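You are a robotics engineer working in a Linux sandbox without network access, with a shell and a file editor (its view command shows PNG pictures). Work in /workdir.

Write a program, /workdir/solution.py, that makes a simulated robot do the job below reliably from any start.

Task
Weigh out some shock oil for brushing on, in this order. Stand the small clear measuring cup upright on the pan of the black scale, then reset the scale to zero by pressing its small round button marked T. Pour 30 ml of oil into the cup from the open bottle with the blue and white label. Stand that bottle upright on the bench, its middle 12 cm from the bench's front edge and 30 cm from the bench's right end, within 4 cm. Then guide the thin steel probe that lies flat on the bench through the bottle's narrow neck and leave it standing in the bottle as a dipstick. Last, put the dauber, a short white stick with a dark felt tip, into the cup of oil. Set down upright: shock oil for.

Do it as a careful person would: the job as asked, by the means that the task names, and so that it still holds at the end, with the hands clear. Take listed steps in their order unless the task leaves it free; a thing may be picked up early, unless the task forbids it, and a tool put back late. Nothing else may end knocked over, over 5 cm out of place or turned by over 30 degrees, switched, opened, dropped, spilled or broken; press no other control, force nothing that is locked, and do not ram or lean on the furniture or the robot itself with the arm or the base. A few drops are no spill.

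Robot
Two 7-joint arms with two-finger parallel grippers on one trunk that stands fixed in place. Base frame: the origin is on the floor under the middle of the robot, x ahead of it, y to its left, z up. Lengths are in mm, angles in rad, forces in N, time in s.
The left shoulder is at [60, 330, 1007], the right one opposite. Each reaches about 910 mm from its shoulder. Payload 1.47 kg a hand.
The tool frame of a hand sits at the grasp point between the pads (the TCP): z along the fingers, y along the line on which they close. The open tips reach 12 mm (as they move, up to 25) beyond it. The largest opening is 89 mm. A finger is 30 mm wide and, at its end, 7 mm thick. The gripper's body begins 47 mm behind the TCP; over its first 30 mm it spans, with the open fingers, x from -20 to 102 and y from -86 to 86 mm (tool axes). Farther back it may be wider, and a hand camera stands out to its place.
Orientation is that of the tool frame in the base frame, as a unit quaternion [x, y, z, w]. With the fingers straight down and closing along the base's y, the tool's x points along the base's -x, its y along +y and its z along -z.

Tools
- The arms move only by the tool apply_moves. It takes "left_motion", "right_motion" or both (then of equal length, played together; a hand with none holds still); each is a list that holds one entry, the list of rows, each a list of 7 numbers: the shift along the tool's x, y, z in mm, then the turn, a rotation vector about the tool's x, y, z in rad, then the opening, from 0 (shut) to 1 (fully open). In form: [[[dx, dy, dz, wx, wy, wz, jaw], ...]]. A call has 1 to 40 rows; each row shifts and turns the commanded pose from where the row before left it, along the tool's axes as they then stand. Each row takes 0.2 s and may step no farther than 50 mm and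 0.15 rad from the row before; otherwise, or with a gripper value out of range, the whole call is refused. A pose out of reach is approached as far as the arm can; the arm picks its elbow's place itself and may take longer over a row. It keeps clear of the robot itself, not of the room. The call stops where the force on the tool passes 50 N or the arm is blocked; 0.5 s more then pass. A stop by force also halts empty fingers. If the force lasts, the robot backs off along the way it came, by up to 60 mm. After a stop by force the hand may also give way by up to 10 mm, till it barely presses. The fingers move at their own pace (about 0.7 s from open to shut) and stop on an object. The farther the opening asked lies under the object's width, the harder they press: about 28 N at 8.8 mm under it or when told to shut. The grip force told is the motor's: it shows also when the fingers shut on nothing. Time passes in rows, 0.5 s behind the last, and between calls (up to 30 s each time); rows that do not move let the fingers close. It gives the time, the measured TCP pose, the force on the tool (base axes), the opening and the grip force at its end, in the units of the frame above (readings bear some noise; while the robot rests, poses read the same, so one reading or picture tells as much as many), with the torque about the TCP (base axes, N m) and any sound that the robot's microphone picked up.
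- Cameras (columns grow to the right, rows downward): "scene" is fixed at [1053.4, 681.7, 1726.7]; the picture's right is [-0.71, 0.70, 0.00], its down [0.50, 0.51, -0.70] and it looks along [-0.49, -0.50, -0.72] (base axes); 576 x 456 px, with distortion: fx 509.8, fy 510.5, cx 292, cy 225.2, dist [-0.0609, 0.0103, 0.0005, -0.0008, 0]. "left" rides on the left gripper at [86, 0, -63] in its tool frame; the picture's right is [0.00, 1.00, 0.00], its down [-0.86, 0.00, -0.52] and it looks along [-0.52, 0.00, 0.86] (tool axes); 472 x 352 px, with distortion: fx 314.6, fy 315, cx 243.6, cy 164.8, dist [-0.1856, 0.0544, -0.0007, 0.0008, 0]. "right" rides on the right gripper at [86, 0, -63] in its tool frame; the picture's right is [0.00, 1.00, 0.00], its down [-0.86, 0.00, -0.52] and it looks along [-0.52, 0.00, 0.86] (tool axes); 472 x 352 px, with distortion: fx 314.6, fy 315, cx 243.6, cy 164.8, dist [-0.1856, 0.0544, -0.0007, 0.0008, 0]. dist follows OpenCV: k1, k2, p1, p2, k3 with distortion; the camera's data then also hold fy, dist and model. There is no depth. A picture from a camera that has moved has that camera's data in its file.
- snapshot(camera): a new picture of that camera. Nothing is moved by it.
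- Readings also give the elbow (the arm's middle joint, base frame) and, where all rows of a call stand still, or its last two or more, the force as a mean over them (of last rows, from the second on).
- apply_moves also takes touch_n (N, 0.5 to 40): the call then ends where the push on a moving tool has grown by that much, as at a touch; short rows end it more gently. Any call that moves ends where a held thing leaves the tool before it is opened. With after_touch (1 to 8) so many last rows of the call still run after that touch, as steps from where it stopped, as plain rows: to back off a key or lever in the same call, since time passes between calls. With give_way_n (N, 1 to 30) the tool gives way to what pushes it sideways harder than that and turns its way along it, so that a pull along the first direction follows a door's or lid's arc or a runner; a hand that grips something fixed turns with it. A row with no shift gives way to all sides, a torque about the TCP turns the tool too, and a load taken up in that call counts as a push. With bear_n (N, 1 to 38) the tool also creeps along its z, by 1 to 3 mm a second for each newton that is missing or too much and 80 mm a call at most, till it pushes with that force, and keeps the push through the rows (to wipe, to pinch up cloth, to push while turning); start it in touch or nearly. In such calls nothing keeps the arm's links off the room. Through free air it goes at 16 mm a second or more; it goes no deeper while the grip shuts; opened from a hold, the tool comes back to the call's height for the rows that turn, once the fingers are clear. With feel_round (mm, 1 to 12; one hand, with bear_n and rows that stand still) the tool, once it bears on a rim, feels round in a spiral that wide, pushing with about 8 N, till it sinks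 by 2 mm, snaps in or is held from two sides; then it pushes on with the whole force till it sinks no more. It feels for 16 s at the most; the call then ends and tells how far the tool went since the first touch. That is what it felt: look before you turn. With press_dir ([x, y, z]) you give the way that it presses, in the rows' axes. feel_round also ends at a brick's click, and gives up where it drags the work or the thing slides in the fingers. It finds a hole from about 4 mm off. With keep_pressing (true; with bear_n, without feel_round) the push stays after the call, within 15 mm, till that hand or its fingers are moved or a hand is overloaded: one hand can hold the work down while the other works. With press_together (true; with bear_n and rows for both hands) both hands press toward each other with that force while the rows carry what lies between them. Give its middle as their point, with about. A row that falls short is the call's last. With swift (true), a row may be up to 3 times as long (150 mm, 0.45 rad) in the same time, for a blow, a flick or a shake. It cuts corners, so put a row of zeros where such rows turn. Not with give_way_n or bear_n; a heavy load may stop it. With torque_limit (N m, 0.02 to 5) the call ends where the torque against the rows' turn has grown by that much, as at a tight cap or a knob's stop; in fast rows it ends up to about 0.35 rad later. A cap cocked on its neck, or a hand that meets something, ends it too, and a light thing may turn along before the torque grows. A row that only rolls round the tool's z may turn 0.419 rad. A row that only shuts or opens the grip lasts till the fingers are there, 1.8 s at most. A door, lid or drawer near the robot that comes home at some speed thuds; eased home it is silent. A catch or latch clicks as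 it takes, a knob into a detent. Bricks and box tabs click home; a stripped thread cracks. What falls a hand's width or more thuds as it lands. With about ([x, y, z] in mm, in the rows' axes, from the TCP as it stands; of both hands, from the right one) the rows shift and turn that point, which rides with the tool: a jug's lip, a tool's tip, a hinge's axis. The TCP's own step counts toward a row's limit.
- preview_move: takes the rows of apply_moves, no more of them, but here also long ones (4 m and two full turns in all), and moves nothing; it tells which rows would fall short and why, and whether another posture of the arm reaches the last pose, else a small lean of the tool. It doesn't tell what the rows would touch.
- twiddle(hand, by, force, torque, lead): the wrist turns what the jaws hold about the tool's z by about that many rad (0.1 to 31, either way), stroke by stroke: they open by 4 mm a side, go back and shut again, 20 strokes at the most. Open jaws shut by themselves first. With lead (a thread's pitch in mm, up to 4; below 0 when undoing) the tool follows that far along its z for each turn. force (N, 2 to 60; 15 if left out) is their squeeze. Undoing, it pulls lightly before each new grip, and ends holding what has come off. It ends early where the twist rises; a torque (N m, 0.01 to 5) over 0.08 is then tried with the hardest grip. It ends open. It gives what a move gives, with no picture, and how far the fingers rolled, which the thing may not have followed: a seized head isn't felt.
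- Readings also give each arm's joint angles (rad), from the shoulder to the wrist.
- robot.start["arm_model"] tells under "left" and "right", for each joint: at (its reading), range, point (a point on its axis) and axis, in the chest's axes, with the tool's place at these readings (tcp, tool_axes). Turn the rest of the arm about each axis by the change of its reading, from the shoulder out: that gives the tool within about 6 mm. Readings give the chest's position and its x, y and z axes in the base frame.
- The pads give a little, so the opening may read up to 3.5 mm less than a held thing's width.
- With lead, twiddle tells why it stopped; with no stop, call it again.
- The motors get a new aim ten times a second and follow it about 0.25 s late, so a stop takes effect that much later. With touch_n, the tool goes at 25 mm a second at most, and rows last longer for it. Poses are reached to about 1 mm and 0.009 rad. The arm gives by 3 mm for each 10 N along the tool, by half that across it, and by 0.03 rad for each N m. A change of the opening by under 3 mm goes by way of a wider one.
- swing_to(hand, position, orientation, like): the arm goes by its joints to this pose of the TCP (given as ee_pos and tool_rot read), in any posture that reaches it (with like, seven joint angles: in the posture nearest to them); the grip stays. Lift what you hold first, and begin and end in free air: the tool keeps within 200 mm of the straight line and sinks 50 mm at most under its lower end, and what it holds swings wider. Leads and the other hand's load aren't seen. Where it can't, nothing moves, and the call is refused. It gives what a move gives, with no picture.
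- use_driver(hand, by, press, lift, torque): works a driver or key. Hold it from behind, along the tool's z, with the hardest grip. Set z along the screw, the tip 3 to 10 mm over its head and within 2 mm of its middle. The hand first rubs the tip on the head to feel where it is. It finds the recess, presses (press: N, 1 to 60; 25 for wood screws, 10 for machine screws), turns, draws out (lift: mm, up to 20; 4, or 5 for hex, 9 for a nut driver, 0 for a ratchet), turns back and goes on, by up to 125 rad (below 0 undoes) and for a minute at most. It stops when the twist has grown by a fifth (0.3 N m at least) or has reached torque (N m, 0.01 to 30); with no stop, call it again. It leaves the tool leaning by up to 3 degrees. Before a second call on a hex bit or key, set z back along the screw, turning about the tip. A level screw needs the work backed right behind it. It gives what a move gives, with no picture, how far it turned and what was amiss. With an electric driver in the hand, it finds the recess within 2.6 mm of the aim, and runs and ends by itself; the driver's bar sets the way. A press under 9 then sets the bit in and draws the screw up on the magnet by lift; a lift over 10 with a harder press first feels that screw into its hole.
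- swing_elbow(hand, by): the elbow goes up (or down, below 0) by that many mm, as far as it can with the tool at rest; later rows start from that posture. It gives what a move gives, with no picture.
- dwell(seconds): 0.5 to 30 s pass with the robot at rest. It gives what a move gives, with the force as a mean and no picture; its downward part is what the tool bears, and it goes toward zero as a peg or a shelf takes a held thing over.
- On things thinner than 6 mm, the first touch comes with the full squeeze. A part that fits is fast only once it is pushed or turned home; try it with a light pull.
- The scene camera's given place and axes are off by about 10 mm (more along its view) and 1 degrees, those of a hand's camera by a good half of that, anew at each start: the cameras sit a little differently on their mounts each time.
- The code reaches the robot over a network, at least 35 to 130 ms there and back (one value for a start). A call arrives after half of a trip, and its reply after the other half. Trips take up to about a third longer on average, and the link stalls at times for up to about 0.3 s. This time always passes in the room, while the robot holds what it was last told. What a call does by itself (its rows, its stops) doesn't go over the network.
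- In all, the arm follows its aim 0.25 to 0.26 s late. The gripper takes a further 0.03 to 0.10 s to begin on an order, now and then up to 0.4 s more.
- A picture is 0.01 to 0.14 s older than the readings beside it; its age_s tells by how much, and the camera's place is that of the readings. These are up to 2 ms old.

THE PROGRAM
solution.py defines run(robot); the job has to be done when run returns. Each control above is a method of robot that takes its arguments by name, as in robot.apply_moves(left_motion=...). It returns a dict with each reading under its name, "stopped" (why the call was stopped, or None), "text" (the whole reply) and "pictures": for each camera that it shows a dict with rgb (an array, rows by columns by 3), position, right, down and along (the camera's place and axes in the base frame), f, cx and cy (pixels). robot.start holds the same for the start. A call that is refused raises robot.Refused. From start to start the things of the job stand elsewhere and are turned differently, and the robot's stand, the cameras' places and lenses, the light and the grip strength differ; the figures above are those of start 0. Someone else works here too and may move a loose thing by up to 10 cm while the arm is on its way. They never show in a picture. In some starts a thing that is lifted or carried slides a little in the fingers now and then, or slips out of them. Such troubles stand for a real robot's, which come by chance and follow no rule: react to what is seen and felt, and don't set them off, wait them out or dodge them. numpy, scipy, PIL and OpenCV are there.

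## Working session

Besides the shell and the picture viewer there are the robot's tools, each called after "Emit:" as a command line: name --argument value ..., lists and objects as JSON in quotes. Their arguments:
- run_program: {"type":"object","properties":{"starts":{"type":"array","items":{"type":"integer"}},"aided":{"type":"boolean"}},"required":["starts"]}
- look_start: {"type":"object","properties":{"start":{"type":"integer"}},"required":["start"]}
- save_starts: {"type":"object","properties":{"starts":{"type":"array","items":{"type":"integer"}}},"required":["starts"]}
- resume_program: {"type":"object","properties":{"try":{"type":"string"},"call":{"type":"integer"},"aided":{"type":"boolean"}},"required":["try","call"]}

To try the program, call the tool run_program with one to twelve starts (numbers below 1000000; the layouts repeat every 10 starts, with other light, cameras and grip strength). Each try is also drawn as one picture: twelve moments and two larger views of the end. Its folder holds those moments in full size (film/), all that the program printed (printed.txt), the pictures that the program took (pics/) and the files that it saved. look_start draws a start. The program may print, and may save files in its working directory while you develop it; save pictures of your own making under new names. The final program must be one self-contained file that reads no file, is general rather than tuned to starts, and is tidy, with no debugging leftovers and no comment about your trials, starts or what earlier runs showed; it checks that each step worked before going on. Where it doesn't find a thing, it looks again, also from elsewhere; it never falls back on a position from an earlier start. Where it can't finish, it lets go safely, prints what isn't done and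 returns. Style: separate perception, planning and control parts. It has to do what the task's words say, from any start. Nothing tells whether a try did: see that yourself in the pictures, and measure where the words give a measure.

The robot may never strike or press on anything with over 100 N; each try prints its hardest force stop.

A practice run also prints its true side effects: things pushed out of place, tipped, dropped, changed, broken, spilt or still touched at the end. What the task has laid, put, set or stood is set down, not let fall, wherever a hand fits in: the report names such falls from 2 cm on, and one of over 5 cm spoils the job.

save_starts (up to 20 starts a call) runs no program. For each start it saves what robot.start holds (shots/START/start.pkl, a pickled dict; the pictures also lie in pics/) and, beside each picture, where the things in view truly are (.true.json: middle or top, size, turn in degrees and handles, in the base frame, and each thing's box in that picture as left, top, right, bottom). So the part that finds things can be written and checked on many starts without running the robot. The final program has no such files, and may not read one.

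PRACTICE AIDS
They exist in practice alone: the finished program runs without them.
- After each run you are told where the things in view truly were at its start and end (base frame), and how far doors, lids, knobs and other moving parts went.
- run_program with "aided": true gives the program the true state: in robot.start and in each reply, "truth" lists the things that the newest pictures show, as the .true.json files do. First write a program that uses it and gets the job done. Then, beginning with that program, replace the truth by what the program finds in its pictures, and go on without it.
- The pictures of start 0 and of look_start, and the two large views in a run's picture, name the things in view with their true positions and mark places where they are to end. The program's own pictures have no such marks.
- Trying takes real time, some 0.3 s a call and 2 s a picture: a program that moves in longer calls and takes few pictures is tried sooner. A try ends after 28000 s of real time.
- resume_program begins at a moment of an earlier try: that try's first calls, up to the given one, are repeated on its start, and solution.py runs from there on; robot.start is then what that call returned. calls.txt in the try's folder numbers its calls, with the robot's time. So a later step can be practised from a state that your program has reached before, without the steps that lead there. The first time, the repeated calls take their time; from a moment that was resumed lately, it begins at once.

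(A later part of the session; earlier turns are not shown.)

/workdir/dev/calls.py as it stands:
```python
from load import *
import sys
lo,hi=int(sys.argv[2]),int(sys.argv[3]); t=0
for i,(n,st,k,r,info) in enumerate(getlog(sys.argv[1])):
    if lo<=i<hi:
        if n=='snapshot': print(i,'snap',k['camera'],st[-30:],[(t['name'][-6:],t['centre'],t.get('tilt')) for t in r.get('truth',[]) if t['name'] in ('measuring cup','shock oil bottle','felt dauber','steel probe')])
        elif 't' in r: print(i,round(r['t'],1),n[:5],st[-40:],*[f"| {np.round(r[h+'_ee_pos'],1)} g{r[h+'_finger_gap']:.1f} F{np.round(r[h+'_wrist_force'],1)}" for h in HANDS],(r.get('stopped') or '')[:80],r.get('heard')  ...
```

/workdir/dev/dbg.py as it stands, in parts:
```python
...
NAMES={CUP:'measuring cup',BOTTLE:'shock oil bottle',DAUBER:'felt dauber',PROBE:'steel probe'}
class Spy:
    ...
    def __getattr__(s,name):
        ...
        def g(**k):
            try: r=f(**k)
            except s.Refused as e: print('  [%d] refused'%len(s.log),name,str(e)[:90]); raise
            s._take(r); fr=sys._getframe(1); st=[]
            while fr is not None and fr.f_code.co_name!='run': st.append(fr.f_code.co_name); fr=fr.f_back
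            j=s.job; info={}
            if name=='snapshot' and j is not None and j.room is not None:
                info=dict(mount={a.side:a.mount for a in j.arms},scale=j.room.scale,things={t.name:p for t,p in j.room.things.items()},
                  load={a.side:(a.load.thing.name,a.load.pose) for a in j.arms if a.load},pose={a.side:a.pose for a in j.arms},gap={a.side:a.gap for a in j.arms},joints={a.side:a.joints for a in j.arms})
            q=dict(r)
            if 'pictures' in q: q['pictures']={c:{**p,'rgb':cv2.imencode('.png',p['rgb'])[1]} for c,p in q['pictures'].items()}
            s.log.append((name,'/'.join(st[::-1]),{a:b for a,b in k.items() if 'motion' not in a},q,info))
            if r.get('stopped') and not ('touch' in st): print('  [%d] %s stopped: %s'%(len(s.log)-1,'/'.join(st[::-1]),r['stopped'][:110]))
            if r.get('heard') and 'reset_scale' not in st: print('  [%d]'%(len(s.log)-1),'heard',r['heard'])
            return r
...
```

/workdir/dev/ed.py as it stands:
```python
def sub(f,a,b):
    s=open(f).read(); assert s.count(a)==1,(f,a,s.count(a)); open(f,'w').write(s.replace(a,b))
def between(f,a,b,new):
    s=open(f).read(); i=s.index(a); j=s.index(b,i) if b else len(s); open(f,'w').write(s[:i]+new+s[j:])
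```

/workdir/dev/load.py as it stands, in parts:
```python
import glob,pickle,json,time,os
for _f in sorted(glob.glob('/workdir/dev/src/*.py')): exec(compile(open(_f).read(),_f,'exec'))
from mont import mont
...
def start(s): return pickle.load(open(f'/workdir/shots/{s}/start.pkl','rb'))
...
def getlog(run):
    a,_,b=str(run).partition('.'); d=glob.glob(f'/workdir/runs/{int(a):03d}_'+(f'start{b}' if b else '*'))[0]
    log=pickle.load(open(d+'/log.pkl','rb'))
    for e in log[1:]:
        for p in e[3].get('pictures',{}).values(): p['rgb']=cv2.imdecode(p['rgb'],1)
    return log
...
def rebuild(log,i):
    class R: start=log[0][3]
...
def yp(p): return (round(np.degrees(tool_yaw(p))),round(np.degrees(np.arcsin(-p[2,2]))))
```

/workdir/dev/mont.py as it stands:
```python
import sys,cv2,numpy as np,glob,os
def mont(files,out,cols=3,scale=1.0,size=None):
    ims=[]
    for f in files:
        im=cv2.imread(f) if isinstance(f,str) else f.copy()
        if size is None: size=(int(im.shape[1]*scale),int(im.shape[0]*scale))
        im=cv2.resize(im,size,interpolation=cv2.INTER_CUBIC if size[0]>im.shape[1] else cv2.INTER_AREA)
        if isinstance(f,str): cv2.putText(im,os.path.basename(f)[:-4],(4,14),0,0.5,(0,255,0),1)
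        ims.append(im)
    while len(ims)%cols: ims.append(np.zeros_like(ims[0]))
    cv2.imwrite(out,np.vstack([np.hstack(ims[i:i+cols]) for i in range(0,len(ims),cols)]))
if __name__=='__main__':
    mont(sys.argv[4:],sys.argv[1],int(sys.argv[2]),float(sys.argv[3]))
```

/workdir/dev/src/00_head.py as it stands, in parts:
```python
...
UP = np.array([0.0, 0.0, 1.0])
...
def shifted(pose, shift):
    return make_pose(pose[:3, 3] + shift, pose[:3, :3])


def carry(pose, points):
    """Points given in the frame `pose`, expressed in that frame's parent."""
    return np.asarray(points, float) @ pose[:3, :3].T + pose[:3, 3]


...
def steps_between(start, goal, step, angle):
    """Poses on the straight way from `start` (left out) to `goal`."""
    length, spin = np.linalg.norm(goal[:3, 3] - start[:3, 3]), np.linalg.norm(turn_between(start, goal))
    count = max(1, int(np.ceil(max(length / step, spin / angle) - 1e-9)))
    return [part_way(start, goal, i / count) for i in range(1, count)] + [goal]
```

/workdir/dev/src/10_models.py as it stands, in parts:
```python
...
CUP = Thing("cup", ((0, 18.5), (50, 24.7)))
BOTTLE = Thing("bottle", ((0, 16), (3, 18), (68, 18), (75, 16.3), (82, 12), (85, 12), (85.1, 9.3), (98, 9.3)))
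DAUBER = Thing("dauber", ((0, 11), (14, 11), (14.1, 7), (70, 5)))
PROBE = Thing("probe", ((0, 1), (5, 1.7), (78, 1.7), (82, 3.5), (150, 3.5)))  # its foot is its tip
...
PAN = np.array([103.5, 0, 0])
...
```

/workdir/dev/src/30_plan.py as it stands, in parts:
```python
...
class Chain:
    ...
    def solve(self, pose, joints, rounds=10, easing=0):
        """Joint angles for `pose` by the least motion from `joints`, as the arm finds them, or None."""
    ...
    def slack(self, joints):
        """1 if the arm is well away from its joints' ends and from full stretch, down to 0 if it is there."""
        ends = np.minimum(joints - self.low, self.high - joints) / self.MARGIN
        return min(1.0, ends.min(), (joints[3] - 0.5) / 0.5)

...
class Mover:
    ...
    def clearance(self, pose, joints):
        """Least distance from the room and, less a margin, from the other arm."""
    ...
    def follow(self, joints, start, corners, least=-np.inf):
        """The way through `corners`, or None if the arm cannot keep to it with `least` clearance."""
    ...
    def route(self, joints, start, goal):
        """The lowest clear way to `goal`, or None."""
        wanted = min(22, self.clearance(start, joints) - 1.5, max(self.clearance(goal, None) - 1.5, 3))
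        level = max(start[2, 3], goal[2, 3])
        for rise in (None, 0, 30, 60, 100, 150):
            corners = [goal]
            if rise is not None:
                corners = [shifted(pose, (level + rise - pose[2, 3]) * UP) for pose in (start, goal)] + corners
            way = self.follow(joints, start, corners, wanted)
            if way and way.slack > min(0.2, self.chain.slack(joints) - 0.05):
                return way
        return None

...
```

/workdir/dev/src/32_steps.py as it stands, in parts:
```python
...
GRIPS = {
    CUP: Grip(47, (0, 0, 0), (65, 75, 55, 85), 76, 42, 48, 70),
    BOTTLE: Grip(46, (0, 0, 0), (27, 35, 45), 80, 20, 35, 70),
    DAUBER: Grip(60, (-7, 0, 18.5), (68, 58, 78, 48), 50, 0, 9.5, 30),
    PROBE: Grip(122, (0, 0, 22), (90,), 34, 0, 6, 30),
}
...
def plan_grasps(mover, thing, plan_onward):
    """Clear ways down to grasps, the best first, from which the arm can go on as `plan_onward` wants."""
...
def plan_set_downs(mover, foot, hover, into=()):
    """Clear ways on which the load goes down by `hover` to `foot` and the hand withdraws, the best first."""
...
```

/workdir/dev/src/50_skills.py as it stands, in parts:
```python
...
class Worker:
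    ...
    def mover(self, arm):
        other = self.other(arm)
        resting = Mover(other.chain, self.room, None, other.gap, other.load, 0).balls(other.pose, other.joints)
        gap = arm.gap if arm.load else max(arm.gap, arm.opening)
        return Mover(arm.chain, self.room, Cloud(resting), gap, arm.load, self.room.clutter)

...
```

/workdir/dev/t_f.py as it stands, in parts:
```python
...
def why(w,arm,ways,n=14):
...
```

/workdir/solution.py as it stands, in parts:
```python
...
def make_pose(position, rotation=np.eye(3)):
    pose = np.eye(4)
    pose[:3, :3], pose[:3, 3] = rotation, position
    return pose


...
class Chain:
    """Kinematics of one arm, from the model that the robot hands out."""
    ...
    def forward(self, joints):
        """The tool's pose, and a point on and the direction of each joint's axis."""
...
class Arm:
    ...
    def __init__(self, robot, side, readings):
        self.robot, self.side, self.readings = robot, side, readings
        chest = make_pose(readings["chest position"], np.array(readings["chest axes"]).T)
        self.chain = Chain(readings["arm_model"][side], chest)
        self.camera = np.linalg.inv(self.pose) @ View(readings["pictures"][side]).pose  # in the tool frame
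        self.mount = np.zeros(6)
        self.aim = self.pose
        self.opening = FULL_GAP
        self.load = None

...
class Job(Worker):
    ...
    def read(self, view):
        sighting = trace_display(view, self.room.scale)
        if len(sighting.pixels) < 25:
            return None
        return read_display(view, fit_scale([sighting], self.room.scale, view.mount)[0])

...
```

Emit:
run_program --starts '[16,8,3,4,5,7]' --aided true

```text
start 16: the program ran to its end; ended at 448 s after 296 calls; force stops 0; side effects: probe is still touched; picture: runs/012_start16/film.png
truly, at the start (base frame, mm): measuring cup middle [690.0, 164.0, 885.0], turned 130.0 degrees; kitchen scale pan top [738.0, 0.0, 878.0], turned -90.0 degrees; kitchen scale tare button middle [634.0, -55.0, 879.0], slid to -0.0 (shut 0.0, open 2.0); shock oil bottle middle [810.0, 238.0, 909.0], turned -121.0 degrees; bench front top [705.0, 100.0, 860.0], turned -90.0 degrees; steel probe middle [676.0, -320.0, 863.0], turned -90.0 degrees; shock oil top [810.0, 238.0, 864.0], turned -121.0 degrees; felt dauber middle [693.0, 438.0, 895.0], turned -104.0 degrees
truly, at the end (base frame, mm): measuring cup middle [737.0, 1.0, 903.0], turned 123.0 degrees; kitchen scale pan top [738.0, 0.0, 878.0], turned -90.0 degrees; kitchen scale tare button middle [634.0, -55.0, 879.0], slid to -0.0 (shut 0.0, open 2.0); shock oil bottle middle [700.0, -200.0, 909.0], turned -154.0 degrees; bench front top [705.0, 100.0, 860.0], turned -90.0 degrees; steel probe middle [677.0, -330.0, 1173.0], turned -117.0 degrees; shock oil top [700.0, -200.0, 864.0], turned -154.0 degrees; felt dauber middle [693.0, 438.0, 895.0], turned -104.0 degrees; steering wheel of the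 transmitter middle [911.0, -218.0, 1016.0], turned to -0.0 degrees (shut 0.0, open 35.0); kitchen scale middle [720.0, 0.0, 869.0], turned -90.0 degrees; transmitter switch middle [922.0, -161.0, 1000.0], slid to 0.0 (shut 0.0, open 8.0); sponge middle [870.0, -253.0, 876.0]; pinion gear middle [847.0, 389.0, 865.0], turned -40.0 degrees; oil bottle cap middle [870.0, 330.0, 867.0], turned -90.0 degrees; throttle trigger middle [950.0, -217.0, 964.0], slid to -0.0 (shut 0.0, open 12.0); radio transmitter middle [950.0, -197.0, 976.0], turned -90.0 degrees
truly, parts that move: kitchen scale tare button slides from 0 (shut) to 2 (open) mm: -0 at the start, -0 to 1.4 on the way, -0 at the end; steering wheel of the transmitter turns from 0 (shut) to 35 (open) degrees: -0 at the start, -0 to -0 on the way, -0 at the end; transmitter switch slides from 0 (shut) to 8 (open) mm: 0 at the start, 0 to 0 on the way, 0 at the end; battery hatch turns from 0 (shut) to 150 (open) degrees: -0 at the start, -0 to -0 on the way, -0 at the end; throttle trigger slides from 0 (shut) to 12 (open) mm: -0 at the start, -0 to -0 on the way, -0 at the end
moved cup
poured [24, 26, 27, 28] 90 28
  [198] refused swing_to it found no way there; nothing moved
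  [199] refused swing_to it found no way there; nothing moved
  [200] refused swing_to it found no way there; nothing moved
  [201] refused swing_to it found no way there; nothing moved
  [202] refused swing_to it found no way there; nothing moved
  [203] refused swing_to it found no way there; nothing moved
stand_probe_in_bottle the right arm has no clear way to the place for the probe 303
  [236] refused swing_to it found no way there; nothing moved
  [237] refused swing_to it found no way there; nothing moved
  [238] refused swing_to it found no way there; nothing moved
  [239] refused swing_to it found no way there; nothing moved
  [240] refused swing_to it found no way there; nothing moved
  [241] refused swing_to it found no way there; nothing moved
  [242] refused swing_to it found no way there; nothing moved
stand_probe_in_bottle the right arm has no clear way to the place for the probe 377
  [273] refused swing_to it found no way there; nothing moved
  [274] refused swing_to it found no way there; nothing moved
  [275] refused swing_to it found no way there; nothing moved
  [276] refused swing_to it found no way there; nothing moved
  [277] refused swing_to it found no way there; nothing moved
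  [278] refused swing_to it found no way there; nothing moved
stand_probe_in_bottle the right arm has no clear way to the place for the probe 448
t 448 calls 278

start 8: the program ran to its end; ended at 396 s after 250 calls; force stops 0; side effects: none; picture: runs/012_start8/film.png
truly, at the start (base frame, mm): measuring cup middle [703.0, 186.0, 885.0], turned -167.0 degrees; kitchen scale pan top [738.0, 50.0, 878.0], turned -90.0 degrees; kitchen scale tare button middle [634.0, -5.0, 879.0], slid to -0.0 (shut 0.0, open 2.0); shock oil bottle middle [821.0, 292.0, 909.0], turned -39.0 degrees; bench front top [705.0, 150.0, 860.0], turned -90.0 degrees; steel probe middle [676.0, -270.0, 863.0], turned -90.0 degrees; shock oil top [821.0, 292.0, 864.0], turned -39.0 degrees; felt dauber middle [614.0, 239.0, 895.0], turned -173.0 degrees
truly, at the end (base frame, mm): measuring cup middle [737.0, 50.0, 903.0], turned -147.0 degrees; kitchen scale pan top [738.0, 50.0, 878.0], turned -90.0 degrees; kitchen scale tare button middle [634.0, -5.0, 879.0], slid to -0.0 (shut 0.0, open 2.0); shock oil bottle middle [700.0, -151.0, 909.0], turned -51.0 degrees; bench front top [705.0, 150.0, 860.0], turned -90.0 degrees; steel probe middle [701.0, -148.0, 938.0], turned 130.0 degrees; shock oil top [700.0, -151.0, 864.0], turned -51.0 degrees; felt dauber middle [737.0, 50.0, 917.0], turned 174.0 degrees
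truly, parts that move: kitchen scale tare button slides from 0 (shut) to 2 (open) mm: -0 at the start, -0 to 1.4 on the way, -0 at the end; steering wheel of the transmitter turns from 0 (shut) to 35 (open) degrees: -0 at the start, -0 to -0 on the way, -0 at the end; transmitter switch slides from 0 (shut) to 8 (open) mm: 0 at the start, 0 to 0 on the way, 0 at the end; battery hatch turns from 0 (shut) to 150 (open) degrees: -0 at the start, -0 to -0 on the way, -0 at the end; throttle trigger slides from 0 (shut) to 12 (open) mm: -0 at the start, -0 to -0 on the way, -0 at the end
slid bottle 36 168
pour_oil the bottle has slid in the fingers 168
slid bottle 5 227
slid bottle 5 230
slid bottle 5 262
poured [24, 25, 26, 28] 91 29
slid bottle 5 271
t 396 calls 251

start 3: the program ran to its end; ended at 189 s after 92 calls; force stops 0; side effects: none; picture: runs/012_start3/film.png
truly, at the start (base frame, mm): measuring cup middle [730.0, 225.0, 885.0], turned -107.0 degrees; kitchen scale pan top [638.0, 0.0, 878.0], turned -90.0 degrees; kitchen scale tare button middle [534.0, -55.0, 879.0], slid to -0.0 (shut 0.0, open 2.0); shock oil bottle middle [632.0, 245.0, 909.0], turned 54.0 degrees; bench front top [605.0, 100.0, 860.0], turned -90.0 degrees; steel probe middle [576.0, -320.0, 863.0], turned -90.0 degrees; shock oil top [632.0, 245.0, 864.0], turned 54.0 degrees; felt dauber middle [536.0, 281.0, 895.0], turned -118.0 degrees; kitchen scale middle [620.0, 0.0, 869.0], turned -90.0 degrees
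truly, at the end (base frame, mm): measuring cup middle [730.0, 225.0, 885.0], turned -107.0 degrees; kitchen scale pan top [638.0, 0.0, 878.0], turned -90.0 degrees; kitchen scale tare button middle [534.0, -55.0, 879.0], slid to -0.0 (shut 0.0, open 2.0); shock oil bottle middle [632.0, 245.0, 909.0], turned 54.0 degrees; bench front top [605.0, 100.0, 860.0], turned -90.0 degrees; steel probe middle [576.0, -320.0, 863.0], turned -90.0 degrees; shock oil top [632.0, 245.0, 864.0], turned 54.0 degrees; felt dauber middle [536.0, 281.0, 895.0], turned -118.0 degrees; kitchen scale middle [620.0, 0.0, 869.0], turned -90.0 degrees; pinion gear middle [747.0, 389.0, 865.0], turned -40.0 degrees; oil bottle cap middle [770.0, 330.0, 867.0], turned -90.0 degrees; pinion gear middle [763.0, 428.0, 865.0], turned -90.0 degrees; pinion gear middle [786.0, 378.0, 865.0], turned 10.0 degrees; tin of tyre dressing middle [770.0, 100.0, 864.0], turned -90.0 degrees; block of solder cups middle [818.0, 208.0, 872.0], turned -76.0 degrees; steering wheel of the transmitter middle [811.0, -218.0, 1016.0], turned to -0.0 degrees (shut 0.0, open 35.0)
truly, parts that move: kitchen scale tare button slides from 0 (shut) to 2 (open) mm: -0 at the start, -0 to -0 on the way, -0 at the end; steering wheel of the transmitter turns from 0 (shut) to 35 (open) degrees: -0 at the start, -0 to -0 on the way, -0 at the end; transmitter switch slides from 0 (shut) to 8 (open) mm: 0 at the start, 0 to 0 on the way, 0 at the end
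stand_cup_on_pan the left arm has no clear way to the cup 101
stand_cup_on_pan the left arm has no clear way to the cup 144
stand_cup_on_pan the left arm has no clear way to the cup 189
t 189 calls 93

start 4: the program ran to its end; ended at 386 s after 255 calls; force stops 0; side effects: none; picture: runs/012_start4/film.png
truly, at the start (base frame, mm): measuring cup middle [603.0, 223.0, 885.0], turned 36.0 degrees; kitchen scale pan top [688.0, 50.0, 878.0], turned -90.0 degrees; kitchen scale tare button middle [584.0, -5.0, 879.0], slid to -0.0 (shut 0.0, open 2.0); shock oil bottle middle [677.0, 269.0, 909.0], turned 146.0 degrees; bench front top [655.0, 150.0, 860.0], turned -90.0 degrees; steel probe middle [626.0, -270.0, 863.0], turned -90.0 degrees; shock oil top [677.0, 269.0, 864.0], turned 146.0 degrees; felt dauber middle [568.0, 552.0, 895.0], turned -104.0 degrees
truly, at the end (base frame, mm): measuring cup middle [687.0, 51.0, 903.0], turned 24.0 degrees; kitchen scale pan top [688.0, 50.0, 878.0], turned -90.0 degrees; kitchen scale tare button middle [584.0, -5.0, 879.0], slid to -0.0 (shut 0.0, open 2.0); shock oil bottle middle [650.0, -151.0, 909.0], turned 113.0 degrees; bench front top [655.0, 150.0, 860.0], turned -90.0 degrees; steel probe middle [649.0, -153.0, 938.0], turned -175.0 degrees; shock oil top [650.0, -151.0, 864.0], turned 113.0 degrees; felt dauber middle [687.0, 50.0, 917.0], turned -153.0 degrees
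truly, parts that move: kitchen scale tare button slides from 0 (shut) to 2 (open) mm: -0 at the start, -0 to 1.4 on the way, -0 at the end; transmitter switch slides from 0 (shut) to 8 (open) mm: 0 at the start, 0 to 0 on the way, 0 at the end; steering wheel of the transmitter turns from 0 (shut) to 35 (open) degrees: -0 at the start, -0 to -0 on the way, -0 at the end; battery hatch turns from 0 (shut) to 150 (open) degrees: -0 at the start, -0 to -0 on the way, -0 at the end; throttle trigger slides from 0 (shut) to 12 (open) mm: -0 at the start, -0 to -0 on the way, -0 at the end
poured [24, 25, 26, 28] 91 29
t 386 calls 256

start 5: the program ran to its end; ended at 372 s after 248 calls; force stops 0; side effects: none; picture: runs/012_start5/film.png
truly, at the start (base frame, mm): measuring cup middle [683.0, 247.0, 885.0], turned -110.0 degrees; kitchen scale pan top [688.0, 50.0, 878.0], turned -90.0 degrees; kitchen scale tare button middle [584.0, -5.0, 879.0], slid to -0.0 (shut 0.0, open 2.0); shock oil bottle middle [783.0, 237.0, 909.0], turned 174.0 degrees; bench front top [655.0, 150.0, 860.0], turned -90.0 degrees; steel probe middle [625.0, -270.0, 863.0], turned -90.0 degrees; shock oil top [783.0, 237.0, 864.0], turned 174.0 degrees; felt dauber middle [690.0, 442.0, 895.0], turned 14.0 degrees
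truly, at the end (base frame, mm): measuring cup middle [687.0, 50.0, 903.0], turned -127.0 degrees; kitchen scale pan top [688.0, 50.0, 878.0], turned -90.0 degrees; kitchen scale tare button middle [584.0, -5.0, 879.0], slid to -0.0 (shut 0.0, open 2.0); shock oil bottle middle [650.0, -149.0, 909.0], turned 151.0 degrees; bench front top [655.0, 150.0, 860.0], turned -90.0 degrees; steel probe middle [652.0, -151.0, 938.0], turned 178.0 degrees; shock oil top [650.0, -149.0, 864.0], turned 151.0 degrees; felt dauber middle [688.0, 52.0, 917.0], turned -19.0 degrees
truly, parts that move: kitchen scale tare button slides from 0 (shut) to 2 (open) mm: -0 at the start, -0 to 1.4 on the way, -0 at the end; steering wheel of the transmitter turns from 0 (shut) to 35 (open) degrees: -0 at the start, -0 to -0 on the way, -0 at the end; transmitter switch slides from 0 (shut) to 8 (open) mm: 0 at the start, 0 to 0 on the way, 0 at the end; battery hatch turns from 0 (shut) to 150 (open) degrees: -0 at the start, -0 to -0 on the way, -0 at the end; throttle trigger slides from 0 (shut) to 12 (open) mm: -0 at the start, -0 to -0 on the way, -0 at the end
poured [24, 25, 27, 28] 91 29
t 372 calls 249

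start 7: the program ran to its end; ended at 433 s after 262 calls; force stops 0; side effects: none; picture: runs/012_start7/film.png
truly, at the start (base frame, mm): measuring cup middle [766.0, 222.0, 885.0], turned -15.0 degrees; kitchen scale pan top [688.0, 0.0, 878.0], turned -90.0 degrees; kitchen scale tare button middle [584.0, -55.0, 879.0], slid to -0.0 (shut 0.0, open 2.0); shock oil bottle middle [696.0, 201.0, 909.0], turned -87.0 degrees; bench front top [655.0, 100.0, 860.0], turned -90.0 degrees; steel probe middle [626.0, -320.0, 863.0], turned -90.0 degrees; shock oil top [696.0, 201.0, 864.0], turned -87.0 degrees; felt dauber middle [622.0, 128.0, 895.0], turned -117.0 degrees
truly, at the end (base frame, mm): measuring cup middle [688.0, 1.0, 903.0], turned -34.0 degrees; kitchen scale pan top [688.0, 0.0, 878.0], turned -90.0 degrees; kitchen scale tare button middle [584.0, -55.0, 879.0], slid to -0.0 (shut 0.0, open 2.0); shock oil bottle middle [651.0, -200.0, 909.0], turned -87.0 degrees; steel probe middle [653.0, -203.0, 938.0], turned -169.0 degrees; shock oil top [651.0, -200.0, 864.0], turned -87.0 degrees; felt dauber middle [689.0, 1.0, 917.0], turned -125.0 degrees
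truly, parts that move: kitchen scale tare button slides from 0 (shut) to 2 (open) mm: -0 at the start, -0 to 1.4 on the way, -0 at the end; steering wheel of the transmitter turns from 0 (shut) to 35 (open) degrees: -0 at the start, -0 to -0 on the way, -0 at the end; transmitter switch slides from 0 (shut) to 8 (open) mm: 0 at the start, 0 to 0 on the way, 0 at the end; battery hatch turns from 0 (shut) to 150 (open) degrees: -0 at the start, -0 to -0 on the way, -0 at the end; throttle trigger slides from 0 (shut) to 12 (open) mm: -0 at the start, -0 to -0 on the way, -0 at the end
  [47] refused swing_to it found no way there; nothing moved
stand_cup_on_pan the left arm has no clear way to the cup 85
poured [23, 24, 26, 28] 90 29
put_dauber_in_cup the left arm has no clear way to the dauber 354
t 433 calls 262
```

```bash
cd /workdir/dev; python - <<'E'
from load import *
import collections
ok=[]
for run in ('12.16','12.8','12.4','12.5','12.7'):
    log=getlog(run); prev=log[0][3]
    for i,(n,st,k,r,info) in enumerate(log[1:],1):
        if n=='swing_to':
            h=k['hand']; a=np.array(prev[h+'_joint angles']); b=np.array(k['like']); c=np.array(r[h+'_joint angles'])
            if 'bring' in st or abs(a[6])>2.3 or abs(b[6])>2.3 or np.abs(b-c).max()>0.4: print(run,i,st[:30],h,a,b,c)
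        if 't' in r and n!='snapshot': prev=r
ch=rebuild(log,60).arms[1].chain; print(ch.low,ch.high)
E
python calls.py 12.16 196 202 | cut -c1-170;python calls.py 12.16 46 56 | cut -c1-200
```

```text
12.16 185 stand_probe_in_bottle/pick/tra right [-0.15 -0.82 -0.03  2.44  0.09  0.96 -0.21] [-0.19  0.04  0.23  1.84 -0.09  0.92 -2.92] [-0.12  0.04  0.16  1.84 -0.08  0.92 -2.93]
12.16 212 recover/park/travel/<genexpr>/ right [-0.17  0.04  0.21  1.84 -0.09  0.92 -2.92] [-0.13 -0.82 -0.04  2.44  0.07  0.96 -0.19] [-0.13 -0.82 -0.04  2.43  0.07  0.96 -0.19]
12.16 223 stand_probe_in_bottle/pick/tra right [ 1.09 -0.73 -0.59  2.79  1.22 -0.76 -1.24] [ 0.04  0.04  0.01  1.84 -0.11  0.92 -2.83] [ 0.15  0.04 -0.11  1.84 -0.11  0.92 -2.83]
12.16 260 stand_probe_in_bottle/pick/tra right [ 1.08 -0.73 -0.58  2.78  1.24 -0.76 -1.26] [ 0.04  0.04  0.01  1.84 -0.11  0.92 -2.83] [ 0.13  0.04 -0.09  1.84 -0.11  0.92 -2.83]
12.4 191 stand_probe_in_bottle/pick/tra right [-0.12 -0.82 -0.05  2.44  0.07  0.97 -0.19] [ 0.13 -0.11  0.02  2.01 -0.12  0.91 -2.79] [ 0.16 -0.11 -0.01  2.01 -0.13  0.91 -2.79]
12.5 187 stand_probe_in_bottle/pick/tra right [-0.12 -0.82 -0.04  2.44  0.07  0.96 -0.18] [ 0.13 -0.11  0.02  2.01 -0.12  0.91 -2.79] [ 0.16 -0.11 -0.    2.01 -0.13  0.92 -2.78]
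12.5 231 put_dauber_in_cup/bring/travel left [-0.49  0.28  0.37  1.57 -0.13  0.93  0.08] [ 0.42  0.45 -0.    1.31 -0.    1.    0.  ] [ 0.41  0.44  0.01  1.32 -0.    0.99  0.01]
12.7 193 stand_probe_in_bottle/pick/tra right [-0.15 -0.81 -0.03  2.43  0.09  0.96 -0.2 ] [-0.21 -0.13  0.24  2.03 -0.03  0.9  -2.95] [-0.19 -0.13  0.22  2.03 -0.04  0.9  -2.94]
12.7 229 recover/survey/look/travel/<ge left [ 1.5  -0.85 -0.75  1.98  2.18 -1.4  -2.36] [ 0.5  -0.63 -0.28  2.83  1.12 -0.52 -1.02] [ 0.47 -0.62 -0.26  2.84  1.09 -0.52 -0.99]
[-3.05 -2.02 -3.05 -0.05 -3.05 -1.66 -3.05] [3.05 2.06 3.05 3.16 3.05 3.11 3.05]
196 snap right in_bottle/pick/check_load/view [('ng cup', [737.0, 1.0, 903.0], 0), ('bottle', [700.0, -200.0, 909.0], 0), (' probe', [675.0, -327.0, 909.0], 90), ('dauber
197 290.8 apply ring/travel/<genexpr>/take_leg/move/play | [ 418.5  377.4 1120.6] g70.7 F[0.4 0.4 1. ] | [ 629.1 -321.  1059.6] g6.6 F[ 0.   0.3 -0.1]  
198 293.4 apply ring/travel/<genexpr>/take_leg/move/play | [ 418.5  377.4 1120.6] g70.7 F[-0.1 -0.1  0.6] | [ 628.4 -320.7 1080.2] g6.6 F[ 0.3  0.9 -0.9]  
199 296.7 apply ring/travel/<genexpr>/take_leg/move/play | [ 418.5  377.4 1120.6] g70.7 F[0.3 0.3 0.4] | [ 628.9 -320.7 1100.5] g6.6 F[-0.2 -0.6  0. ]  
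200 299.6 apply ring/travel/<genexpr>/take_leg/move/play | [ 418.6  377.4 1120.6] g70.7 F[-0.4  0.   0.4] | [ 628.7 -319.9 1121.1] g6.6 F[-0.2  0.4  0.3]  
201 301.4 apply ring/travel/<genexpr>/take_leg/move/play | [ 418.5  377.4 1120.6] g70.7 F[ 0.   0.4 -1.4] | [ 629.  -321.2 1139.7] g6.6 F[-0.4  1.1  0.1]  
46 74.3 apply park/travel/<genexpr>/take_leg/move/play | [ 527.4  261.4 1024.5] g88.7 F[ 0.4 -0.1  0.8] | [ 483.6 -330.  1059.3] g88.6 F[0.4 0.2 0. ]  
47 77.0 swing pan/park/travel/<genexpr>/take_leg/swing | [ 527.4  261.5 1024.5] g88.7 F[0.1 0.3 0.5] | [ 419.8 -380.6 1140.2] g88.6 F[ 0.5 -0.6  0.2]  
48 78.2 apply park/travel/<genexpr>/take_leg/move/play | [ 527.4  261.5 1024.5] g88.7 F[ 0.7 -0.3 -0.2] | [ 419.2 -380.2 1119.8] g88.6 F[-0.5  0.3  0.5]  
49 86.5 apply pick/travel/<genexpr>/take_leg/move/play | [ 691.2  165.8 1007.1] g75.9 F[ 0.8  0.5 -0.1] | [ 419.3 -380.3 1120. ] g88.6 F[ 0.5 -0.7 -0.1]  
50 snap left cup_on_pan/pick/reach_for/view [('ng cup', [690.0, 164.0, 885.0], 0), ('bottle', [810.0, 238.0, 909.0], 0), (' probe', [676.0, -320.0, 863.0], 89), ('dauber', [693.0, 438.0, 895.0], 0)]
51 88.4 apply tand_cup_on_pan/pick/reach_for/move/play | [689.1 164.7 952. ] g75.9 F[ 0.1  0.  -0.7] | [ 419.3 -380.2 1119.9] g88.6 F[ 0.1 -0.1  0.4]  
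52 snap left cup_on_pan/pick/reach_for/view [('ng cup', [766.0, 153.0, 885.0], 0), ('bottle', [810.0, 238.0, 909.0], 0), (' probe', [676.0, -320.0, 863.0], 89), ('dauber', [693.0, 438.0, 895.0], 0)]
53 90.0 apply stand_cup_on_pan/pick/move/play | [ 688.9  164.7 1007.1] g75.9 F[0.  0.  0.3] | [ 419.2 -380.2 1119.9] g88.6 F[-0.2  0.3 -0.2]  
54 92.7 apply look/travel/<genexpr>/take_leg/move/play | [ 562.4  411.4 1065.1] g88.9 F[ 0.  -0.2  0.9] | [ 419.3 -380.2 1119.9] g88.6 F[ 0.2  0.2 -0.2]  
55 snap left p_on_pan/pick/survey/look/view [('ng cup', [766.0, 153.0, 885.0], 0), ('bottle', [810.0, 238.0, 909.0], 0), (' probe', [676.0, -320.0, 863.0], 89), ('dauber', [693.0, 438.0, 895.0], 0)]
```

```bash
cd /workdir/dev; cat > t_g.py <<'E'
from t_f import *
log=getlog('12.16'); w=rebuild(log,196); L,R=w.arms; floor=w.room.things[BOTTLE][:3,3]+3*UP; m=w.mover(R)
for i in range(195,202):
    if log[i][0]!='snapshot': r=log[i][3]; print(i,r['right_joint angles'],Rotation.from_quat(r['right_tool_rot']).as_matrix()[:,2])
way=plan_set_downs(m,floor,125,(BOTTLE,))[0]; goal=way.corners[0]; print(yp(goal),way.first_joints)
for rise in (0,30):
    level=goal[2,3]; cs=[shifted(q,(level+rise-q[2,3])*UP) for q in (R.aim,goal)]+[goal]
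    j=R.joints
    for a,b in zip([R.aim]+cs,cs):
        for p in steps_between(a,b,40,0.18):
            j=m.chain.solve(p,j)
            if j is None: break
            print(j,round(m.clearance(p,j)),round(m.chain.slack(j),2))
        if j is None: print('none'); break
E
python t_g.py
```

```text
195 [-0.175, 0.367, 0.225, 1.681, -0.091, 1.105, -2.927] [ 0. -0. -1.]
197 [-0.19, 0.042, 0.23, 1.841, -0.091, 0.916, -2.92] [ 0.34 -0.05 -0.94]
198 [-0.204, -0.141, 0.23, 2.168, -0.201, 0.428, -2.812] [ 0.64 -0.09 -0.76]
199 [-0.194, -0.155, 0.223, 2.122, -0.178, 0.483, -2.834] [ 0.64 -0.09 -0.76]
200 [-0.187, -0.166, 0.216, 2.075, -0.161, 0.543, -2.852] [ 0.64 -0.09 -0.76]
201 [-0.18, -0.169, 0.209, 2.026, -0.147, 0.595, -2.869] [ 0.64 -0.09 -0.76]
(86, 0) [-0.41  0.69  0.27  1.3   1.36  1.63 -1.97]
[-0.17  0.34  0.23  1.61 -0.08  1.2  -2.93] 61 0.88
[-0.17  0.33  0.23  1.53 -0.08  1.29 -2.94] 97 0.85
[-0.17  0.33  0.23  1.43 -0.08  1.39 -2.94] 128 0.83
[-0.16  0.34  0.23  1.31 -0.08  1.5  -2.94] 147 0.83
[-0.15  0.37  0.24  1.16 -0.09  1.62 -2.94] 171 0.84
[-0.15  0.52  0.23  0.92 -0.    1.79 -2.85] 164 0.84
[-0.14  0.74  0.24  0.56  0.09  2.   -2.73] 157 0.11
none
[-0.17  0.34  0.23  1.61 -0.08  1.19 -2.93] 60 0.88
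[-0.17  0.33  0.23  1.53 -0.08  1.29 -2.94] 95 0.85
[-0.17  0.32  0.23  1.44 -0.08  1.39 -2.94] 127 0.83
[-0.16  0.34  0.23  1.32 -0.08  1.49 -2.94] 145 0.83
[-0.15  0.37  0.24  1.18 -0.09  1.6  -2.94] 168 0.84
[-0.13  0.43  0.24  0.99 -0.1   1.74 -2.94] 195 0.85
[-0.11  0.64  0.23  0.62 -0.02  1.96 -2.84] 188 0.25
none
```

```bash
cd /workdir/dev; grep -n "" ../runs/012_start16/calls.txt | sed -n 197,204p | cut -c1-120; cat > e7.py <<'E'
import pickle
def run(robot):
    st=dict(robot.start); st.update({k:v for k,v in pickle.loads(BASE).items() if k not in st or k=='pictures'})
    chest=make_pose(st["chest position"], np.array(st["chest axes"]).T); ch=Chain(st['arm_model']['right'],chest)
    j0=np.array(st['right_joint angles']); print(j0)
    def sw(j):
        p=ch.forward(np.array(j))[0]
        try:
            r=robot.swing_to(hand='right',position=p[:3,3].tolist(),orientation=Rotation.from_matrix(p[:3,:3]).as_quat().tolist(),like=list(map(float,j)))
            print('ok',np.round(j,2),np.round(r['right_joint angles'],2),r['right_finger_gap']); return True
        except robot.Refused as e: print('no',np.round(j,2),str(e)[:200])
    g=np.array([0.2,0.02,0.0,2.23,0,-0.33,0])
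    for s in (1,0.75,0.5,0.25,0.1):
        if sw(j0+s*(g-j0)): sw(j0)
    for g in ([-0.31,0.62,0.18,1.14,1.11,1.58,-1.77],j0+[0,0,0,0,0,0,2.8],j0+[0,0,0,0,0,-0.9,0]):
        if sw(g): sw(j0)
E
python - <<'E'
from load import *
b=getlog('12.16')[0][3]; base={k:b[k] for k in ('arm_model','chest position','chest axes')}
src=''.join(open(f).read() for f in sorted(glob.glob('src/*.py')))
open('../solution.py','w').write(src+'\nBASE='+repr(pickle.dumps(base))+'\n'+open('e7.py').read())
E
```

```text
197:197 290.8 s apply_moves
198:198 293.4 s apply_moves
199:199 296.7 s apply_moves
200:200 299.6 s apply_moves
201:201 301.4 s apply_moves
202:202 303.4 s apply_moves
203:203 307.0 s apply_moves
204:204 309.4 s apply_moves
```

Emit:
resume_program --try "012_start16" --call 198 --aided true

```text
start 16: the program ran to its end; ended at 322 s after 14 calls; force stops 0; side effects: probe is still touched; picture: runs/013_start16/film.png
truly, at the start (base frame, mm): measuring cup middle [690.0, 164.0, 885.0], turned 130.0 degrees; kitchen scale pan top [738.0, 0.0, 878.0], turned -90.0 degrees; kitchen scale tare button middle [634.0, -55.0, 879.0], slid to -0.0 (shut 0.0, open 2.0); shock oil bottle middle [810.0, 238.0, 909.0], turned -121.0 degrees; bench front top [705.0, 100.0, 860.0], turned -90.0 degrees; steel probe middle [676.0, -320.0, 863.0], turned -90.0 degrees; shock oil top [810.0, 238.0, 864.0], turned -121.0 degrees; felt dauber middle [693.0, 438.0, 895.0], turned -104.0 degrees
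truly, at the end (base frame, mm): measuring cup middle [736.0, 0.0, 903.0], turned 123.0 degrees; kitchen scale pan top [738.0, 0.0, 878.0], turned -90.0 degrees; kitchen scale tare button middle [634.0, -55.0, 879.0], slid to -0.0 (shut 0.0, open 2.0); shock oil bottle middle [699.0, -202.0, 909.0], turned -154.0 degrees; bench front top [705.0, 100.0, 860.0], turned -90.0 degrees; steel probe middle [679.0, -326.0, 1092.0], turned -106.0 degrees; shock oil top [699.0, -202.0, 864.0], turned -154.0 degrees; felt dauber middle [693.0, 438.0, 895.0], turned -104.0 degrees; steering wheel of the transmitter middle [911.0, -218.0, 1016.0], turned to -0.0 degrees (shut 0.0, open 35.0); sponge middle [870.0, -253.0, 876.0]; transmitter switch middle [922.0, -161.0, 1000.0], slid to 0.0 (shut 0.0, open 8.0); throttle trigger middle [950.0, -217.0, 964.0], slid to -0.0 (shut 0.0, open 12.0); radio transmitter middle [950.0, -197.0, 976.0], turned -90.0 degrees; battery hatch middle [948.0, -226.0, 887.0], turned to -0.0 degrees (shut 0.0, open 150.0); kitchen scale middle [720.0, 0.0, 869.0], turned -90.0 degrees; spare wheel middle [926.0, -53.0, 873.0], turned -50.0 degrees
truly, parts that move: kitchen scale tare button slides from 0 (shut) to 2 (open) mm: -0 at the start, -0 to 1.4 on the way, -0 at the end; steering wheel of the transmitter turns from 0 (shut) to 35 (open) degrees: -0 at the start, -0 to -0 on the way, -0 at the end; battery hatch turns from 0 (shut) to 150 (open) degrees: -0 at the start, -0 to -0 on the way, -0 at the end; transmitter switch slides from 0 (shut) to 8 (open) mm: 0 at the start, 0 to 0 on the way, 0 at the end; throttle trigger slides from 0 (shut) to 12 (open) mm: -0 at the start, -0 to -0 on the way, -0 at the end
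[-0.199 -0.14   0.227  2.164 -0.199  0.431 -2.813]
no [ 0.2   0.02  0.    2.23  0.   -0.33  0.  ] it found no way there; nothing moved
no [ 0.1  -0.02  0.06  2.21 -0.05 -0.14 -0.7 ] it found no way there; nothing moved
ok [ 0.   -0.06  0.11  2.2  -0.1   0.05 -1.41] [-0.04 -0.06  0.15  2.2  -0.08  0.04 -1.42] 6.9
ok [-0.2  -0.14  0.23  2.16 -0.2   0.43 -2.81] [-0.17 -0.14  0.2   2.16 -0.22  0.44 -2.79] 6.9
ok [-0.1  -0.1   0.17  2.18 -0.15  0.24 -2.11] [-0.19 -0.1   0.26  2.18 -0.11  0.24 -2.14] 6.9
ok [-0.2  -0.14  0.23  2.16 -0.2   0.43 -2.81] [-0.14 -0.14  0.17  2.16 -0.22  0.43 -2.8 ] 6.9
ok [-0.16 -0.12  0.2   2.17 -0.18  0.35 -2.53] [-0.16 -0.12  0.2   2.17 -0.18  0.35 -2.53] 6.9
ok [-0.2  -0.14  0.23  2.16 -0.2   0.43 -2.81] [-0.13 -0.14  0.17  2.16 -0.22  0.44 -2.8 ] 6.9
ok [-0.31  0.62  0.18  1.14  1.11  1.58 -1.77] [-0.33  0.62  0.21  1.14  1.09  1.57 -1.77] 6.9
ok [-0.2  -0.14  0.23  2.16 -0.2   0.43 -2.81] [-0.13 -0.14  0.16  2.16 -0.23  0.44 -2.79] 6.6
ok [-0.2  -0.14  0.23  2.16 -0.2   0.43 -0.01] [-0.24 -0.14  0.27  2.16 -0.18  0.44 -0.02] 6.6
ok [-0.2  -0.14  0.23  2.16 -0.2   0.43 -2.81] [-0.1  -0.14  0.13  2.16 -0.24  0.43 -2.78] 6.6
ok [-0.2  -0.14  0.23  2.16 -0.2  -0.47 -2.81] [-0.21 -0.14  0.24  2.16 -0.2  -0.46 -2.81] 6.6
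ok [-0.2  -0.14  0.23  2.16 -0.2   0.43 -2.81] [-0.11 -0.14  0.14  2.16 -0.22  0.43 -2.8 ] 6.6
```

```bash
cd /workdir/dev; python - <<'E'
from ed import *
between('src/30_plan.py','''        level = max(start[2, 3], goal[2, 3])''','''            way = self.follow(joints, start, corners, wanted)''','''        ends = np.array([start[2, 3], goal[2, 3]])
        lifts = [(0, 0)] + [ends.max() + rise - ends for rise in (0, 30, 60, 100, 150)] + [(80, 0), (0, 80)]
        for lift in lifts:
            corners = [shifted(pose, rise * UP) for pose, rise in zip((start, goal), lift) if rise > 1] + [goal]
''')
sub('dbg.py',"print('  [%d] refused'%len(s.log),name,str(e)[:90])","print('  [%d] refused'%len(s.log),name,np.round(s.job.readings[k.get('hand','left')+'_joint angles'],2).tolist(),np.round(k.get('like',0),2).tolist())")
E
cat > t_g.py <<'E'
from t_f import *
P_=functools.partial
for run,T,hover,into in (('12.3',CUP,30,()),('12.7',CUP,30,()),('12.7',DAUBER,70,(CUP,))):
    log=getlog(run); idx=[i for i in range(1,len(log)) if 'recover' in log[i][1] and 'recover' not in (log[i-1][1] or '')]
    i=idx[0 if T is CUP else 1]-1; print(run,i,log[i][1])
    w=rebuild(log,i); L,R=w.arms
    for t in log[0][3]['truth']:
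        for th,n in NAMES.items():
            if t['name']==n and th not in w.room.things and th is not PROBE: w.room.things[th]=make_pose([*t['centre'][:2],860])
    pan=carry(w.room.scale,PAN); L.opening=GRIPS[T].gap
    why(w,L,plan_grasps(w.mover(L),T,P_(plan_set_downs,foot=pan,hover=hover,into=into)),3)
E
python t_g.py | cut -c1-330
```

```text
12.3 58 stand_cup_on_pan/park/travel/<genexpr>/take_leg/move/play
start (-10, 25) [ 428.6  265.5 1024.3] [ 1.15 -0.83 -0.45  3.01  1.2  -0.8  -1.11] cl 120.87481573393617
0 (-39, 65) [ 730.  225. 1008.] [ 0.04  0.43  0.06  1.48  0.27  0.87 -0.72] direct None ['1.0/196/0/100', 'd', 'd', '1.2/260/0/134', 'd', 'd', '1.4/333/0/182', 'd', 'd'] None
1 (-39, 75) [ 730.  225. 1008.] [ 0.09  0.55  0.03  1.24  0.13  1.13 -0.61] direct None ['1.3/239/0/99', 'd', 'd', '1.6/327/0/132', 'd', 'd', 'd', 'd', 'd'] None
2 (21, 75) [ 730.  225. 1008.] [ 0.22  0.55 -0.03  1.24 -0.13  1.13  0.61] direct None ['1.3/252/0/107', 'd', 'd', '1.6/336/0/140', 'd', 'd', 'd', 'd', 'd'] None
n 3
12.7 49 stand_cup_on_pan/park/travel/<genexpr>/take_leg/move/play
start (-9, 25) [ 477.5  263.  1024.6] [ 0.98 -0.58 -0.48  2.94  0.84 -0.66 -0.8 ] cl 129.40290146257507
0 (-9, 75) [ 766.  222. 1008.] [ 0.15  0.69  0.    1.03  0.    1.16 -0.  ] direct None ['1.4/185/0/98', 'd', 'd', 'd', 'd', 'd', 'd', 'd', 'd'] None
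1 (6, 75) [ 766.  222. 1008.] [ 0.18  0.7  -0.02  1.   -0.06  1.18  0.3 ] direct None ['1.4/191/0/104', 'd', 'd', 'd', 'd', 'd', 'd', 'd', 'd'] None
2 (21, 75) [ 766.  222. 1008.] [ 0.21  0.74 -0.04  0.93 -0.12  1.25  0.59] direct None ['1.5/205/0/106', 'd', 'd', 'd', 'd', 'd', 'd', 'd', 'd'] None
n 3
12.7 223 stand_probe_in_bottle/park/travel/<genexpr>/take_leg/move/play
start (-7, 25) [ 537.5 -185.8 1013.9] [ 1.44  1.02 -0.72  0.89  2.62 -0.78 -1.77] cl 28.990584178113593
0 (-20, 68) [ 622.  128. 1008.] [ 0.35  0.14  0.    1.89  0.    0.73 -0.  ] direct None ['r', 'r', 'r', 'r', 'r', 'r', 'r', 'r', 'r'] None
1 (-5, 68) [ 622.  128. 1008.] [ 0.39  0.15 -0.01  1.87 -0.15  0.76  0.38] direct None ['r', 'r', 'r', 'r', 'r', 'r', 'r', 'r', 'r'] None
2 (-35, 68) [ 622.  128. 1008.] [ 0.3   0.15  0.01  1.87  0.15  0.76 -0.38] direct None ['r', 'r', 'r', 'r', 'r', 'r', 'r', 'r', 'r'] None
n 3
```

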